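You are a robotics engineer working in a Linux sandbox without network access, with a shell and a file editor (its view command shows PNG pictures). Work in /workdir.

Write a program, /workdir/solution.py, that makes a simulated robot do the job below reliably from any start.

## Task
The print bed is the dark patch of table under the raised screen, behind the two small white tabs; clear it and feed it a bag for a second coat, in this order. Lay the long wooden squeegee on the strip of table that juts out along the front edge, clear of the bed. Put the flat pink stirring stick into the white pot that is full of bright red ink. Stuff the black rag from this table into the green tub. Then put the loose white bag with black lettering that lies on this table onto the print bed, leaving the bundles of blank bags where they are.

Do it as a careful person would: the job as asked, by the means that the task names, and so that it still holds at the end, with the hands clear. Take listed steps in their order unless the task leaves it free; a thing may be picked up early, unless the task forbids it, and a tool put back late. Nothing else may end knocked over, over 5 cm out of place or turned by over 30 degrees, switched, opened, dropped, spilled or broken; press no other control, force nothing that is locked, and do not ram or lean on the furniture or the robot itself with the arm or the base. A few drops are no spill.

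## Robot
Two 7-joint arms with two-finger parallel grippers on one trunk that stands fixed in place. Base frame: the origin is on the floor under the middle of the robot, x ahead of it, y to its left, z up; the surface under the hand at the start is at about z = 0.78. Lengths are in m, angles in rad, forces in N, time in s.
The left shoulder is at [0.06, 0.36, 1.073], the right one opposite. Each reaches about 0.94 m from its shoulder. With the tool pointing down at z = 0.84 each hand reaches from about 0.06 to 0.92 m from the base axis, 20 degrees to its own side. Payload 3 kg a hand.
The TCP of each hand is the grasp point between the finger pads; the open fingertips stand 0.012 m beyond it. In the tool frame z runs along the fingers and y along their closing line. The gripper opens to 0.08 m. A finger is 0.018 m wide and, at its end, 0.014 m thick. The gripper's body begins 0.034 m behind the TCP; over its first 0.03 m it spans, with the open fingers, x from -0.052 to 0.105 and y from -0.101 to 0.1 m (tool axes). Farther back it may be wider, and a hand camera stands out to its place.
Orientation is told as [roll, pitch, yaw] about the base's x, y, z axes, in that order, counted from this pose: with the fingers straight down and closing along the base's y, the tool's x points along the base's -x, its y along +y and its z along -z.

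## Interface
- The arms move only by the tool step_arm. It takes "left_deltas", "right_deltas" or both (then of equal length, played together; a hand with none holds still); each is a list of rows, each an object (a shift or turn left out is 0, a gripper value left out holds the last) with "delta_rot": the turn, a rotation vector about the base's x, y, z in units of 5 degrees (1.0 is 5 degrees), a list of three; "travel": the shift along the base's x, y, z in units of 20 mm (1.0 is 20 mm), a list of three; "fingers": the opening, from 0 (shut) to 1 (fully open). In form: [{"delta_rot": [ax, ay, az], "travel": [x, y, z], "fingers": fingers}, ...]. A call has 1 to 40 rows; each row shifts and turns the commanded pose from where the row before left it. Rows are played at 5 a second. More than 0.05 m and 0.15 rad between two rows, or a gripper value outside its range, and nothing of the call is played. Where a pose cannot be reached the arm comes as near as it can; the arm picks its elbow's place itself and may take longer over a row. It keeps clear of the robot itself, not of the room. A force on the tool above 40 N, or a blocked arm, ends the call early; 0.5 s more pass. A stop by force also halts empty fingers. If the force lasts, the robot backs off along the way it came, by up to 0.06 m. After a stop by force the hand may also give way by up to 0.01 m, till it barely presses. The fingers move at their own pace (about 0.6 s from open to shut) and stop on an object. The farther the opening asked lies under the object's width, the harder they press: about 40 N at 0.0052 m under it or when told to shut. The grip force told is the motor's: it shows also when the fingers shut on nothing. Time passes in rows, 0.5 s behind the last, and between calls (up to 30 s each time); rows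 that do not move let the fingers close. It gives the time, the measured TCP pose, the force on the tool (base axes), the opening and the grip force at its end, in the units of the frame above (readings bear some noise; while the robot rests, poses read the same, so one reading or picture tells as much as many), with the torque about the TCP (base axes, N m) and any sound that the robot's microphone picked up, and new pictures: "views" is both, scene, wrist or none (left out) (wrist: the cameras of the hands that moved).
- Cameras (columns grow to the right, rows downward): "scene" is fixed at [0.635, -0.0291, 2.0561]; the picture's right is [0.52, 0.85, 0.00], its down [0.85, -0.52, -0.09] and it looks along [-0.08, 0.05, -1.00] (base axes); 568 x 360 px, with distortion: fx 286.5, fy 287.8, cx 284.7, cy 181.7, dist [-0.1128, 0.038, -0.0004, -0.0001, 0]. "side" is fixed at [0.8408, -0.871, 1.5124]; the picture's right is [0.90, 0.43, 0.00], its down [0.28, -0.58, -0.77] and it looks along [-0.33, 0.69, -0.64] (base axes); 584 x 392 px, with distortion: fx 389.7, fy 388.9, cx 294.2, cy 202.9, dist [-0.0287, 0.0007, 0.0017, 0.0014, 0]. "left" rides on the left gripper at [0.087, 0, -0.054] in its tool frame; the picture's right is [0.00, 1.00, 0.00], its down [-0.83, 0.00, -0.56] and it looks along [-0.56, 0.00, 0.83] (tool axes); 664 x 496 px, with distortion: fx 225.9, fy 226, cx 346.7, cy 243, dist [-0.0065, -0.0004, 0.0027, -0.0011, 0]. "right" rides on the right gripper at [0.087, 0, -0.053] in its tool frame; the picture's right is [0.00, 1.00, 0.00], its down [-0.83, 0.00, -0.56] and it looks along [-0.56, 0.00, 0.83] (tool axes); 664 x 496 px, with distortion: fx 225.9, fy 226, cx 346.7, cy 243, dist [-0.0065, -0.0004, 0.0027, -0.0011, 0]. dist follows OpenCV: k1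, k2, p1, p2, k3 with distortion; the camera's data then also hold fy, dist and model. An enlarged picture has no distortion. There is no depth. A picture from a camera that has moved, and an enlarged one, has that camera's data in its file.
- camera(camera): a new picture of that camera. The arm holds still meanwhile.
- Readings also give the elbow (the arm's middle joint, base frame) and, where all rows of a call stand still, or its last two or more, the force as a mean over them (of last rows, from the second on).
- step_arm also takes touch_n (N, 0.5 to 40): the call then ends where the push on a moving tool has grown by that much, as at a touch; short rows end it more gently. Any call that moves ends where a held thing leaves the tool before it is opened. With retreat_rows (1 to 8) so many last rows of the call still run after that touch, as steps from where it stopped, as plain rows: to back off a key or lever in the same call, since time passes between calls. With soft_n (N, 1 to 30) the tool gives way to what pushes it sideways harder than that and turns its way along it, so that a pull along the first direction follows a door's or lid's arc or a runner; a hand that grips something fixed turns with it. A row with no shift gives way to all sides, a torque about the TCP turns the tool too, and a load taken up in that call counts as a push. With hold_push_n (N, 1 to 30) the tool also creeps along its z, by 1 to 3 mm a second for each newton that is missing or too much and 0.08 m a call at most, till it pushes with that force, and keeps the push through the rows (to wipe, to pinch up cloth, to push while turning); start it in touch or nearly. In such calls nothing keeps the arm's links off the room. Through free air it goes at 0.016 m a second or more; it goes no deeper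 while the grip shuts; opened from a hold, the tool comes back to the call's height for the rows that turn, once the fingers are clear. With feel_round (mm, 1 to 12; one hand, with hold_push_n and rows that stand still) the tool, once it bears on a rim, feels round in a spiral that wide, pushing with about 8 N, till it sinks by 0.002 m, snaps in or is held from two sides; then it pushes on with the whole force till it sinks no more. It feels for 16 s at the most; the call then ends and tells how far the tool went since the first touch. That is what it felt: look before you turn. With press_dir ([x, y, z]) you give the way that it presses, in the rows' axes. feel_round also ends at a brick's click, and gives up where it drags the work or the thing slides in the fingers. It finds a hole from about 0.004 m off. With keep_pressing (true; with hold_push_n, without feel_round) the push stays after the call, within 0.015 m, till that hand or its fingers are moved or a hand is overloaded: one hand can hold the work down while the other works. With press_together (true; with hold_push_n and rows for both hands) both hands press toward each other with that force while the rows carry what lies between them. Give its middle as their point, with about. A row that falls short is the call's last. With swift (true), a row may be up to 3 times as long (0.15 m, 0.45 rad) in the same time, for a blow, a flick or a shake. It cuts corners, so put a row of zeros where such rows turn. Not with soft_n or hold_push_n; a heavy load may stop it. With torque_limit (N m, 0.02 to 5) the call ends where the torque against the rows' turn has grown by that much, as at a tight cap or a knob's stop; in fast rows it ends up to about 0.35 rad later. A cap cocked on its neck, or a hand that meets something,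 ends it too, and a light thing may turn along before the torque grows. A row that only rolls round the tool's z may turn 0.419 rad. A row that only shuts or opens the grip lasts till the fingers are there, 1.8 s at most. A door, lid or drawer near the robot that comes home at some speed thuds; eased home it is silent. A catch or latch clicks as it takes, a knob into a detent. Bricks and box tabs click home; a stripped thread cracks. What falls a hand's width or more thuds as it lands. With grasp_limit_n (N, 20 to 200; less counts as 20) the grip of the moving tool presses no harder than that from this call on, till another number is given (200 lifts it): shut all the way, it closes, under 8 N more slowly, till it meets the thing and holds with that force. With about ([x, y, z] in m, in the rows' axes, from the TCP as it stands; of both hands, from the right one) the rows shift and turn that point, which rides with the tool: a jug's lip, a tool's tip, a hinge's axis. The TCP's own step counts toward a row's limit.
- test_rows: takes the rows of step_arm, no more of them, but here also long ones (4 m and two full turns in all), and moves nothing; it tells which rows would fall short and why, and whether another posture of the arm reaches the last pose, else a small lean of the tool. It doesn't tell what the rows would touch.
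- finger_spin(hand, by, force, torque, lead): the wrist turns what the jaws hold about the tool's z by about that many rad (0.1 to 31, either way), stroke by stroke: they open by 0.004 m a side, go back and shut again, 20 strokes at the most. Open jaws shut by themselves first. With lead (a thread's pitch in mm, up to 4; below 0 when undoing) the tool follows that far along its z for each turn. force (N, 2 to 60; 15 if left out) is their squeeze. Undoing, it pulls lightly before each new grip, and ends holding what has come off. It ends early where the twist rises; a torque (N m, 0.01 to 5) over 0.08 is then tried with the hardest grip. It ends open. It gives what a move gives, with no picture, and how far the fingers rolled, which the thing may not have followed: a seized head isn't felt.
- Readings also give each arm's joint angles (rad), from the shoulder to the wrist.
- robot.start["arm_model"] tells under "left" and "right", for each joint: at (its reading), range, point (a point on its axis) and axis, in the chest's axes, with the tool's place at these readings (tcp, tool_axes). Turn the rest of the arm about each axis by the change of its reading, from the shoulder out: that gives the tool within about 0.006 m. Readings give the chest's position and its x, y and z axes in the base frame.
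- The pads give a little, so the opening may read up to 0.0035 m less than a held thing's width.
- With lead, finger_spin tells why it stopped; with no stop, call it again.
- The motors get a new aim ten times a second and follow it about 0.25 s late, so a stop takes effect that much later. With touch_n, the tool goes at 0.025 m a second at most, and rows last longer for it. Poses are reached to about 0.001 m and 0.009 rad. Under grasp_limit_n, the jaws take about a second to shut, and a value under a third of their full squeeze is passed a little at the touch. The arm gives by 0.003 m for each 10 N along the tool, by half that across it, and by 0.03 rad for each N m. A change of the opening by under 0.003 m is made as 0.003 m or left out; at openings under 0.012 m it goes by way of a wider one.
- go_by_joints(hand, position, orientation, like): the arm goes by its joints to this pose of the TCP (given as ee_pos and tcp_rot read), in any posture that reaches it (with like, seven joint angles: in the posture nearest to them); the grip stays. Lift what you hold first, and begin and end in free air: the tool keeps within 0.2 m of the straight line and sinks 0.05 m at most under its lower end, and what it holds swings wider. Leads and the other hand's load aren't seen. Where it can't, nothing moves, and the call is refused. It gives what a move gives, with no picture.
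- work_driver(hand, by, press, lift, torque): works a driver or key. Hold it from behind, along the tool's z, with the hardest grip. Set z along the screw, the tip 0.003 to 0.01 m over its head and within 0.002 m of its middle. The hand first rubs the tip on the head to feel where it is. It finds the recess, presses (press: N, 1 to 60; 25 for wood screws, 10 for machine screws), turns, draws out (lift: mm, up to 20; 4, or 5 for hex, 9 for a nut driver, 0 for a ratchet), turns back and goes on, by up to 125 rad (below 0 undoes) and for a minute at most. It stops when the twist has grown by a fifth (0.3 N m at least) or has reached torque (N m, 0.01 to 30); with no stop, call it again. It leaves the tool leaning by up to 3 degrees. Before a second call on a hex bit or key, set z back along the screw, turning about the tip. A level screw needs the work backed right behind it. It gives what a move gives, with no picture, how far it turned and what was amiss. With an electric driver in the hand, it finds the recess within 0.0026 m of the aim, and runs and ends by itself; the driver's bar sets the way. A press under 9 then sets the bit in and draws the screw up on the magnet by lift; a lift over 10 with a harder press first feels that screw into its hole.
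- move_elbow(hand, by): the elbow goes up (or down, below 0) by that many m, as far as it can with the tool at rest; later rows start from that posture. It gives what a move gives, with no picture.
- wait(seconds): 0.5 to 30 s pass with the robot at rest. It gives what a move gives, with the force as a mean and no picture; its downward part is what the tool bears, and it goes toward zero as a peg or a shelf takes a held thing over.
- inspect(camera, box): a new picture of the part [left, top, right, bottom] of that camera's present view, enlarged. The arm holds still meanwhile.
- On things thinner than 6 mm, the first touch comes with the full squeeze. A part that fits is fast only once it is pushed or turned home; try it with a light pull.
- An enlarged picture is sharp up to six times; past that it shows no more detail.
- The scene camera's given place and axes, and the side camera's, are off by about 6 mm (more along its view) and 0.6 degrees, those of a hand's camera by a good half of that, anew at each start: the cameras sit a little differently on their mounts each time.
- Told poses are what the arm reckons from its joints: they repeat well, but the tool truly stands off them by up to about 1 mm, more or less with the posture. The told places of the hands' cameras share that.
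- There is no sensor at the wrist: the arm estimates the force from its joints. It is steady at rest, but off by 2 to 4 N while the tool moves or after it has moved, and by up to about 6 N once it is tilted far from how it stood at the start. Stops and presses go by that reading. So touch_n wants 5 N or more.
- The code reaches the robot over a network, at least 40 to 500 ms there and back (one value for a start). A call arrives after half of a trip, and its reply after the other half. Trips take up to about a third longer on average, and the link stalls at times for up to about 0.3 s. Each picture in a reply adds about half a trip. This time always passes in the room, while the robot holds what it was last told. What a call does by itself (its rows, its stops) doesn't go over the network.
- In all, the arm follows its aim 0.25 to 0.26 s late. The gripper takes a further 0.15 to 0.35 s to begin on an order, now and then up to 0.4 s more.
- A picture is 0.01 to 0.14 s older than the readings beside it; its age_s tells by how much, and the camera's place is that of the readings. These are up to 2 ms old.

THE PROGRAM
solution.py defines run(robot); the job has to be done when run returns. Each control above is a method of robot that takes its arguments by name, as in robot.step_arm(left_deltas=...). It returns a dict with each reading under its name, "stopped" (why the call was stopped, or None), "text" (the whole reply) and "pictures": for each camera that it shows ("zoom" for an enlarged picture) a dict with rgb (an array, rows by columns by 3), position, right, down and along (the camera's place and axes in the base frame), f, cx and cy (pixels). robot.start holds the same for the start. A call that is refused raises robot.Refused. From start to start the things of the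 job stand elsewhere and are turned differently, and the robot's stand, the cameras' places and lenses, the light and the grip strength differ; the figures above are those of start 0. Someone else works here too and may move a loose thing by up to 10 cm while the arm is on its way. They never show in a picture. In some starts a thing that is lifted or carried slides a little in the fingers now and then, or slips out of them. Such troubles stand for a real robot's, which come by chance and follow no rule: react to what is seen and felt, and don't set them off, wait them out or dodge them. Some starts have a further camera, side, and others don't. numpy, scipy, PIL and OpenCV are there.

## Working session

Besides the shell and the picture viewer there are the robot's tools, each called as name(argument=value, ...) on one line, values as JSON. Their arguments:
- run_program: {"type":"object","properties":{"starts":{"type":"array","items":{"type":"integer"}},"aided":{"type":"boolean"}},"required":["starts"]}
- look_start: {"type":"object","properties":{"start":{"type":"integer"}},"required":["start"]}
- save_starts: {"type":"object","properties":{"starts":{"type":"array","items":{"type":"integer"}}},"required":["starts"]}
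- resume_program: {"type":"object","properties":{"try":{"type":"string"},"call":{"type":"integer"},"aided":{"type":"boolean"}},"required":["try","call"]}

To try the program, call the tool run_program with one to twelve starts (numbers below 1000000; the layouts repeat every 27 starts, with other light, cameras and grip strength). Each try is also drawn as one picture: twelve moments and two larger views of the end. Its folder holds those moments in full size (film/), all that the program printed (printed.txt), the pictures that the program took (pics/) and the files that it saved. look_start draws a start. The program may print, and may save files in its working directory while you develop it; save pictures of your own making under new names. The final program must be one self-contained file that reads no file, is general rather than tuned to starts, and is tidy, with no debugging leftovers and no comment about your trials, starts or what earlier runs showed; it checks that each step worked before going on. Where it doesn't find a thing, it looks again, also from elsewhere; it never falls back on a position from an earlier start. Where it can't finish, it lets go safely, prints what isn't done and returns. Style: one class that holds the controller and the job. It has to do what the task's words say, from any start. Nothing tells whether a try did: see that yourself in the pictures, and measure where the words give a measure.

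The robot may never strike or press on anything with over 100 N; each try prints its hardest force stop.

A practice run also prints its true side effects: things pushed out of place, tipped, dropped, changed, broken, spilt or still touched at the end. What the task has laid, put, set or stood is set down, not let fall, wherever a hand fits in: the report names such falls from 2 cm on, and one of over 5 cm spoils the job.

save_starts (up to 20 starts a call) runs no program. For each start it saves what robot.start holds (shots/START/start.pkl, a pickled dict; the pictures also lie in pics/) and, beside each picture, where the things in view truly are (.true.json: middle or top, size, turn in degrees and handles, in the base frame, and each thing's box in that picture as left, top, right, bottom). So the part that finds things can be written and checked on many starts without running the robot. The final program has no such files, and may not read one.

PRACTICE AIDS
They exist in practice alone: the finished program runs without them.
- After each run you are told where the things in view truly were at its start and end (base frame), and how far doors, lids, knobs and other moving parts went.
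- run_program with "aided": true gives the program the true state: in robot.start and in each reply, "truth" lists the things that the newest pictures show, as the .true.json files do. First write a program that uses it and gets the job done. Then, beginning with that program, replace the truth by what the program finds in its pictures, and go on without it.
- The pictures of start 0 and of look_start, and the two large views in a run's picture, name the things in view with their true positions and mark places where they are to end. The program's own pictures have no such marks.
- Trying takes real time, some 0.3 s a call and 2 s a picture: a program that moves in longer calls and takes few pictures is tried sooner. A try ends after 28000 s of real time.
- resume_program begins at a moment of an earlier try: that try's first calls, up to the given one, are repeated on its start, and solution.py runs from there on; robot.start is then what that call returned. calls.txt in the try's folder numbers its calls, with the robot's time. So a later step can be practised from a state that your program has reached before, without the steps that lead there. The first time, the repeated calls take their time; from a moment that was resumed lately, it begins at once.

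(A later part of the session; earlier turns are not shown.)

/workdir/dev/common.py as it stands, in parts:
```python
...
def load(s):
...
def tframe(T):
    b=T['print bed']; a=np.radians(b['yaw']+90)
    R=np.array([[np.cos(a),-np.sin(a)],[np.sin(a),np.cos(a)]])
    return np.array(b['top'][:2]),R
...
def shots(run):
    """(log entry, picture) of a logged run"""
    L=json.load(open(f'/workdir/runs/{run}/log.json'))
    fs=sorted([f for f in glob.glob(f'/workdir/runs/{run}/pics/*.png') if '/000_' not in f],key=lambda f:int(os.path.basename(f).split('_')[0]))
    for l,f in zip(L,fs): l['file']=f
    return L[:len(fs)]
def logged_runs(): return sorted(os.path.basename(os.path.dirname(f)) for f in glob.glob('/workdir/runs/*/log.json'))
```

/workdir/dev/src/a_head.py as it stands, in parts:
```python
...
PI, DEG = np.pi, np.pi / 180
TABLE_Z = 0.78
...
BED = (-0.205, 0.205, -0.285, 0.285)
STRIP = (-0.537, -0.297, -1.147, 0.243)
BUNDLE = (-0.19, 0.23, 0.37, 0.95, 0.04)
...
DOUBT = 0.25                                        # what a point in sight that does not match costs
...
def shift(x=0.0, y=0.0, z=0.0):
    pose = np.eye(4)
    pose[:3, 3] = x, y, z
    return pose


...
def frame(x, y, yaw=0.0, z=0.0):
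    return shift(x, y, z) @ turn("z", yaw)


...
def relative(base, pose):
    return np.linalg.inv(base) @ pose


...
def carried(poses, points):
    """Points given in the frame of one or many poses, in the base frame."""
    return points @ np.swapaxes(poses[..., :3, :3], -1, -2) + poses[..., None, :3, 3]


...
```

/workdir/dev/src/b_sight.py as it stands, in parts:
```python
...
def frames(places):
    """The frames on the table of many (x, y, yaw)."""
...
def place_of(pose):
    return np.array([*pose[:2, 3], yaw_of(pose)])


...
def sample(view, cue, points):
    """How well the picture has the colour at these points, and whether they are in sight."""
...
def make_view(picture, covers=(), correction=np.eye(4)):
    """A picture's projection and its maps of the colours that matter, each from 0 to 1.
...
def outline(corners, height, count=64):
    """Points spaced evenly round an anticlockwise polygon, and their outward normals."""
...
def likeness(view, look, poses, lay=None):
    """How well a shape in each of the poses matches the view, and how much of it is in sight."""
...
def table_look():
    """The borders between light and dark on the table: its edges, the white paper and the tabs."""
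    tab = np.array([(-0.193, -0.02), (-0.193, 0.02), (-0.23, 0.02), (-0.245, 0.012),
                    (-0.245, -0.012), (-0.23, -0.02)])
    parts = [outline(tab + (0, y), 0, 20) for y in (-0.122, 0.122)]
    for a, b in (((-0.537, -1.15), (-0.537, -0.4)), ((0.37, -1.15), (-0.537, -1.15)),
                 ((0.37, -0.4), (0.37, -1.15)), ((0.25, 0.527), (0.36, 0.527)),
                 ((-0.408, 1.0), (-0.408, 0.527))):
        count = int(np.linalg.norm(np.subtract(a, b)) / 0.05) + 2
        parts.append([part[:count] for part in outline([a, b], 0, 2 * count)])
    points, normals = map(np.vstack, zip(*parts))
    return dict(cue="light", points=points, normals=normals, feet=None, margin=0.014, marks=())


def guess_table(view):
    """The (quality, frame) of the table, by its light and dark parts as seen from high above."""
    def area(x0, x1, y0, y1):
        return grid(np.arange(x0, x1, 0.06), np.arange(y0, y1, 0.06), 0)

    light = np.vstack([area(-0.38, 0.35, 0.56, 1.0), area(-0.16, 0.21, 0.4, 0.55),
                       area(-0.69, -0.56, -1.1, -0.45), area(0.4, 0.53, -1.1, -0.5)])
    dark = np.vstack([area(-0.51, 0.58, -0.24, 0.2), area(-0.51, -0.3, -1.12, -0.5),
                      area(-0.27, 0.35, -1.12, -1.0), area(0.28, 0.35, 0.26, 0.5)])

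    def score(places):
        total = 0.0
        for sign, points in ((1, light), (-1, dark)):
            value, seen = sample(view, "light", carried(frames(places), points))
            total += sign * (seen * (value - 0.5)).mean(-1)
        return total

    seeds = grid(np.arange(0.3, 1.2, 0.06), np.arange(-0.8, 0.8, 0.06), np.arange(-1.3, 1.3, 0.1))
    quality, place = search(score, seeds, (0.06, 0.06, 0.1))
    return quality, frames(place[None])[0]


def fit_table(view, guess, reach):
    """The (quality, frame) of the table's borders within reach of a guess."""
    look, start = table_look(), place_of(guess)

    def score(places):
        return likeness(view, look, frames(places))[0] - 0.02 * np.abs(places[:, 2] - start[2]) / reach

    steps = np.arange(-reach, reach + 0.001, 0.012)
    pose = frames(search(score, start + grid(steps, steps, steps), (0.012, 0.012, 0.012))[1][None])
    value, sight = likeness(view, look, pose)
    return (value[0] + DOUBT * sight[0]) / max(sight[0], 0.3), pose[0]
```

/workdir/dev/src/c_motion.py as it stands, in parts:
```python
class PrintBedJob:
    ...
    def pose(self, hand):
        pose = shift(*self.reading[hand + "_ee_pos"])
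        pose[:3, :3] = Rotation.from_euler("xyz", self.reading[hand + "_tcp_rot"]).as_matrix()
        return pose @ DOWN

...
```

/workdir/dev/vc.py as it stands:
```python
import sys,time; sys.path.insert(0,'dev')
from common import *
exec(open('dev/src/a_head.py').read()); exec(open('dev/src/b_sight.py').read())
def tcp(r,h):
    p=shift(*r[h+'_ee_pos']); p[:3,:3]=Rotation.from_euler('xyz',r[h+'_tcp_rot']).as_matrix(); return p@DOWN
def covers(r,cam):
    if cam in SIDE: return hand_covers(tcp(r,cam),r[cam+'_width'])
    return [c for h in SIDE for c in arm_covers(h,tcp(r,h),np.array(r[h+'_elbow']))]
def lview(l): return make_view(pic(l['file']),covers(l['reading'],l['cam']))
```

```bash
cd /workdir && python - <<'E'
s=open('dev/src/b_sight.py').read()
s=s.replace('''    tab = np.array([(-0.193, -0.02), (-0.193, 0.02), (-0.23, 0.02), (-0.245, 0.012),
                    (-0.245, -0.012), (-0.23, -0.02)])
    parts = [outline(tab + (0, y), 0, 20) for y in (-0.122, 0.122)]
    for a, b in (((-0.537, -1.15), (-0.537, -0.4)), ((0.37, -1.15), (-0.537, -1.15)),
                 ((0.37, -0.4), (0.37, -1.15)), ((0.25, 0.527), (0.36, 0.527)),
                 ((-0.408, 1.0), (-0.408, 0.527))):''','''    tab = np.array([(0, -0.02), (0, 0.02), (-0.037, 0.02), (-0.052, 0.012), (-0.052, -0.012),
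                    (-0.037, -0.02)])
    parts = [outline(tab + corner, 0, 20) for corner in TABS]
    for a, b in (((-0.54, -1.155), (-0.54, -0.4)), ((0.368, -1.155), (-0.54, -1.155)),
                 ((0.368, -0.4), (0.368, -1.155)), ((0.25, 0.525), (0.36, 0.525)),
                 ((-0.41, 1.0), (-0.41, 0.525))):''')
s=s.replace('def guess_table(view):','def guess_table(views):').replace('''        for sign, points in ((1, light), (-1, dark)):
            value, seen = sample(view, "light", carried(frames(places), points))
            total += sign * (seen * (value - 0.5)).mean(-1)
        return total
''','''        for view, (sign, points) in product(views, ((1, light), (-1, dark))):
            value, seen = sample(view, "light", carried(frames(places), points))
            total += sign * (seen * (value - 0.5)).mean(-1) / len(views)
        return total
''')
s=s.replace('def fit_table(view, guess, reach):','def fit_table(views, guess, reach):').replace('''        return likeness(view, look, frames(places))[0] - 0.02 * np.abs(places[:, 2] - start[2]) / reach
''','''        return (sum(likeness(view, look, frames(places))[0] for view in views)
                - 0.02 * np.abs(places[:, 2] - start[2]) / reach)
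''').replace('''    value, sight = likeness(view, look, pose)
    return (value[0] + DOUBT * sight[0]) / max(sight[0], 0.3), pose[0]
''','''    value, sight = np.sum([likeness(view, look, pose) for view in views], 0)[:, 0]
    return (value + DOUBT * sight) / max(sight, 0.3), pose[0]
''')
open('dev/src/b_sight.py','w').write(s)
s=open('dev/src/a_head.py').read()
s=s.replace("STRIP = (","TABS = ((-0.2025, -0.126), (-0.2005, 0.116))\nSTRIP = (")
open('dev/src/a_head.py','w').write(s)
E
cat > dev/v1.py <<'E'
exec(open('dev/vc.py').read())
def cases():
    for s in range(40):
        d,T=load(s); o,R=tframe(T); yield s,[make_view(d['pictures'][c],covers(d,c)) for c in ('scene','left','right')],frame(*o,np.arctan2(R[1,0],R[0,0]),TABLE_Z)
    for r in logged_runs():
        L=[l for l in shots(r) if l['what']=='stock' and not l['file'].endswith('zoom.png')]
        if L: yield r,[lview(l) for l in L],np.array(L[0]['table'])
E=[]
for s,v,tab in cases():
    t=time.time(); q,f=guess_table(v); e=place_of(relative(tab,f)); q2,f=fit_table(v,f,0.096); e2=place_of(relative(tab,f)); q3,f=fit_table(v[:1],tab,0.036); e3=place_of(relative(tab,f)); E.append([e2,e3])
    print(s,'%.2f'%q,np.round(e*(1000,1000,1/DEG),1),'%.2f'%q2,np.round(e2*(1000,1000,1/DEG),1),'%.2f'%q3,np.round(e3*(1000,1000,1/DEG),1),'%.1fs'%(time.time()-t))
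print(np.median(E,0))
for r in logged_runs():
    for l in shots(r):
        if l['what'].startswith('survey'):
            tab=np.array(l['table']); q,f=fit_table([lview(l)],tab@shift(0.015,-0.02),0.036); print(r,l['what'],'%.2f'%q,np.round(place_of(relative(tab,f))*(1000,1000,1/DEG),1))
E
python dev/v1.py
```

```text
0 0.50 [30.6 11.9  0.9] 0.37 [4.3 4.8 1. ] 0.56 [16.7  9.1  0.8] 1.3s
1 0.50 [ 4.2 17.3 -1.8] 0.58 [ 5.1 -1.8 -0.2] 0.71 [ 7.1 -6.2 -0.4] 1.3s
2 0.41 [140.6  -7.6   2.3] 0.06 [ 73.7 -96.8   1.4] 0.61 [ -7.4 -17.7   0. ] 1.3s
3 0.52 [15.6 21.3 -0.3] 0.62 [-2.4 -2.2  0.3] 0.68 [-3.8 -2.5  0.3] 1.3s
4 0.47 [30.9 17.2  2.4] 0.47 [ 1.2 -4.9  0.3] 0.54 [ 4.5 -9.  -0.1] 1.3s
5 0.54 [18.  18.   1.3] 0.59 [-4.1 -5.  -1. ] 0.63 [-11.6  -2.8  -0.7] 1.2s
6 0.49 [19.5 16.7 -0.3] 0.66 [ 3.1 -2.1  0.5] 0.64 [ 1.  -0.5  0.3] 1.3s
7 0.51 [ 28.4 -21.2   2.4] 0.72 [-1.3 -5.4 -0.5] 0.76 [-3.8 -1.9 -0.3] 1.2s
8 0.51 [10.2 16.2  0.5] 0.74 [2.2 0.2 0.2] 0.81 [ 3.5 -1.   0.1] 1.3s
9 0.48 [ -1.7 -17.    0.7] 0.59 [-4.9 -3.5 -0.5] 0.77 [-6.   3.1 -0.4] 1.3s
10 0.48 [-2.  22.9 -2.3] 0.44 [-3.4 -4.7 -0.2] 0.77 [-12.7   1.1   0.2] 1.2s
11 0.46 [19.  16.7 -0.2] 0.61 [ 7.   0.5 -0.1] 0.70 [13.9  0.  -0.5] 1.3s
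12 0.50 [ 11.  -18.8   1. ] 0.44 [ 3.  -5.1  0.1] 0.52 [  5.2 -16.7   0. ] 1.2s
13 0.48 [20.2 19.6 -0.5] 0.57 [ 2.  -8.3 -0.2] 0.80 [-7.1  3.8  0.3] 1.2s
14 0.49 [13.  26.7  0.3] 0.63 [ 0.  -3.   0.4] 0.69 [ 0.6 10.2  0.4] 1.3s
15 0.40 [ 86.1 -27.3   2.9] 0.61 [ 1.3 -4.3  0.3] 0.67 [  6.  -11.2   0.3] 1.2s
16 0.47 [16.8  3.  -2.1] 0.65 [ 0.7 -6.8  0.7] 0.86 [ 11.8 -16.5   0. ] 1.2s
17 0.41 [143.   -8.2   2.4] 0.11 [ 87.5 -31.9   6.9] 0.59 [ 5.5  4.  -0.1] 1.3s
18 0.49 [8.  7.1 0.5] 0.50 [ 2.1 -4.8 -0.1] 0.61 [  2.  -18.8  -0.4] 1.2s
19 0.49 [ 92.3 -17.3   4.1] 0.57 [7.9 0.4 0.9] 0.79 [13.5  7.7  0.5] 1.2s
20 0.46 [27.7 20.8 -0.1] 0.69 [-0.6  0.4  0.2] 0.81 [ 2.6 -2.  -0. ] 1.0s
21 0.46 [ 11.8 -25.5  -0. ] 0.64 [-0.2 -7.3 -0.1] 0.66 [-3.  -8.2  0.1] 1.1s
22 0.47 [ 24.5 -30.    3.2] 0.67 [ 0.7 -6.  -0. ] 0.79 [-1.5  0.7  0.1] 1.0s
23 0.50 [ 13.7 -25.7   0.5] 0.67 [-2.1 -5.3  0.4] 0.74 [-4.3 -4.7  0.5] 1.1s
24 0.52 [14.5  4.5 -0.1] 0.69 [ 0.5 -2.6  0.3] 0.81 [ -0.8 -13.1   0.3] 1.1s
25 0.50 [ 69.3 -12.3   5.3] 0.66 [ 3.3 -5.  -0.3] 0.63 [ 5.5 -5.5 -0.4] 1.1s
26 0.58 [ 0.7 14.7  1.4] 0.34 [ 0.2 -4.   0.3] 0.67 [  2.2 -17.3   0.2] 1.2s
27 0.48 [28.2 33.2 -0.2] 0.51 [-0.3  3.5  0.2] 0.70 [ 0.8 13.7  0.2] 1.1s
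28 0.45 [ 2.3 10.3 -0.2] 0.48 [  0.2 -11.5  -0.6] 0.70 [-10.7 -15.8  -0. ] 1.2s
29 0.40 [141.   -5.    2.5] 0.12 [211.5   6.4  -1.9] 0.55 [1.7 7.6 0.1] 1.2s
30 0.51 [17.1 16.   0.7] 0.64 [ 2.5 -3.5  0. ] 0.66 [ 3.5 -2.8  0.1] 1.2s
31 0.48 [12.6  5.2  0.1] 0.65 [-0.7  0.5  0.6] 0.82 [-0.8  3.7  0.8] 1.2s
32 0.46 [11.8  4.8  0.5] 0.65 [ 1.6 -4.6 -0.4] 0.73 [ -0.4 -14.8  -0.2] 1.2s
33 0.48 [17.1  4.3  0. ] 0.70 [ 1.6 -5.  -0.3] 0.67 [ 2.5 -6.5 -0.4] 1.1s
34 0.48 [25.7 13.  -0.1] 0.63 [0.9 4.2 0.2] 0.71 [ 9.1  8.9 -0.3] 1.2s
35 0.51 [-10.2 -11.3  -0.5] 0.74 [ 0.8 -1.6  0.2] 0.78 [1.5 1.3 0.3] 1.1s
36 0.46 [21.2 -4.4  0.2] 0.49 [ 1.   5.7 -0.1] 0.58 [ 3.4 12.  -0.3] 1.1s
37 0.51 [ 7.4 21.2 -1.2] 0.50 [-5.6 -8.2 -0.3] 0.77 [-8.8 -7.7 -0. ] 1.1s
38 0.49 [19.5 18.  -0.7] 0.59 [ 4.6 -1.5 -0.1] 0.76 [ -1.4 -11.5   0.3] 1.2s
39 0.55 [ 4.4 21.   0.8] 0.57 [5.  0.7 0.4] 0.65 [4.2 1.1 0.5] 1.2s
010_start0 0.60 [ 7.7 38.4  1.1] 0.39 [15.5  9.1  0.9] 0.60 [17.5  8.9  0.7] 1.2s
012_start1 0.59 [10.5 26.3  0.5] 0.58 [2.1 2.1 0. ] 0.71 [ 6.7 -7.  -0.5] 1.2s
012_start10 0.41 [-4.7 18.9 -2.2] 0.40 [-10.8  -0.7  -0.1] 0.85 [-12.4   0.9   0.1] 1.1s
012_start11 0.61 [11.8 25.4  0.9] 0.56 [3.4 2.9 0. ] 0.75 [13.6  0.  -0.5] 1.0s
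012_start2 0.59 [9.2 9.2 0.6] 0.40 [-2.8 -1.  -0.5] 0.60 [ -6.5 -18.7  -0.2] 1.0s
012_start25 0.60 [14.5 25.2  0.3] 0.61 [ 0.9 -5.8 -0.4] 0.72 [ 4.6 -6.4 -0.8] 1.0s
012_start7 0.58 [13.  14.3  0. ] 0.63 [-2.2 -5.2 -0.4] 0.77 [-4.5 -2.5 -0.3] 1.0s
[[ 1.03760000e-03 -3.49332312e-03  3.15112500e-05]
 [ 1.73206687e-03 -2.48325000e-03  5.49037500e-04]]
012_start1 survey 0.46 [2.4 3.2 0.3]
012_start1 survey cleared 0.80 [1.4 4.  0.4]
012_start10 survey 0.75 [ 1.4 -1.1  0. ]
012_start10 survey cleared 0.83 [0.9 1.3 0.3]
012_start10 survey cleared 0.24 [ 0.5  0.4 -0. ]
012_start10 survey cleared 0.31 [-3.3  0.5  0. ]
012_start10 survey cleared 0.37 [-2.2  0.7  0. ]
012_start10 survey cleared 0.43 [-1.4  0.3  0. ]
012_start11 survey 0.72 [3.  2.2 0.5]
012_start11 survey cleared 0.82 [3.8 1.9 0.5]
012_start2 survey 0.60 [-5.7  0.7  0. ]
012_start2 survey cleared 0.81 [-3.   1.5  0. ]
012_start25 survey 0.74 [-0.8 -2.2 -0.2]
012_start25 survey cleared 0.76 [-0.2 -3.8  0. ]
012_start7 survey 0.80 [-2.8 -4.2  0. ]
012_start7 survey cleared 0.82 [-1.2 -6.6 -0.1]
```

```bash
cd /workdir && ls dev dev/src && wc -l dev/src/* dev/*.py
```

```text
dev:
base.py
build_aided.sh
bx.sh
common.py
e1.py
e2.py
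e3.py
e4.py
e5.py
e6.py
e7.py
kin.py
mont.py
shim.py
show.py
src
t1.py
t10.py
t11.py
t2.py
t3.py
t4.py
t5.py
t6.py
t7.py
t8.py
t9.py
v1.py
vc.py
x1.py
x2.py
xbag.py

dev/src:
a_head.py
b_sight.py
c_motion.py
e_job.py
  210 dev/src/a_head.py
  257 dev/src/b_sight.py
  206 dev/src/c_motion.py
  456 dev/src/e_job.py
   44 dev/base.py
   66 dev/common.py
   25 dev/e1.py
   32 dev/e2.py
   94 dev/e3.py
   37 dev/e4.py
    9 dev/e5.py
   24 dev/e6.py
   32 dev/e7.py
   35 dev/kin.py
   12 dev/mont.py
   88 dev/shim.py
    6 dev/show.py
   14 dev/t1.py
   46 dev/t10.py
   21 dev/t11.py
   14 dev/t2.py
    9 dev/t3.py
    8 dev/t4.py
   20 dev/t5.py
   25 dev/t6.py
    9 dev/t7.py
   15 dev/t8.py
   17 dev/t9.py
   16 dev/v1.py
    9 dev/vc.py
   18 dev/x1.py
   10 dev/x2.py
   32 dev/xbag.py
 1916 total
```

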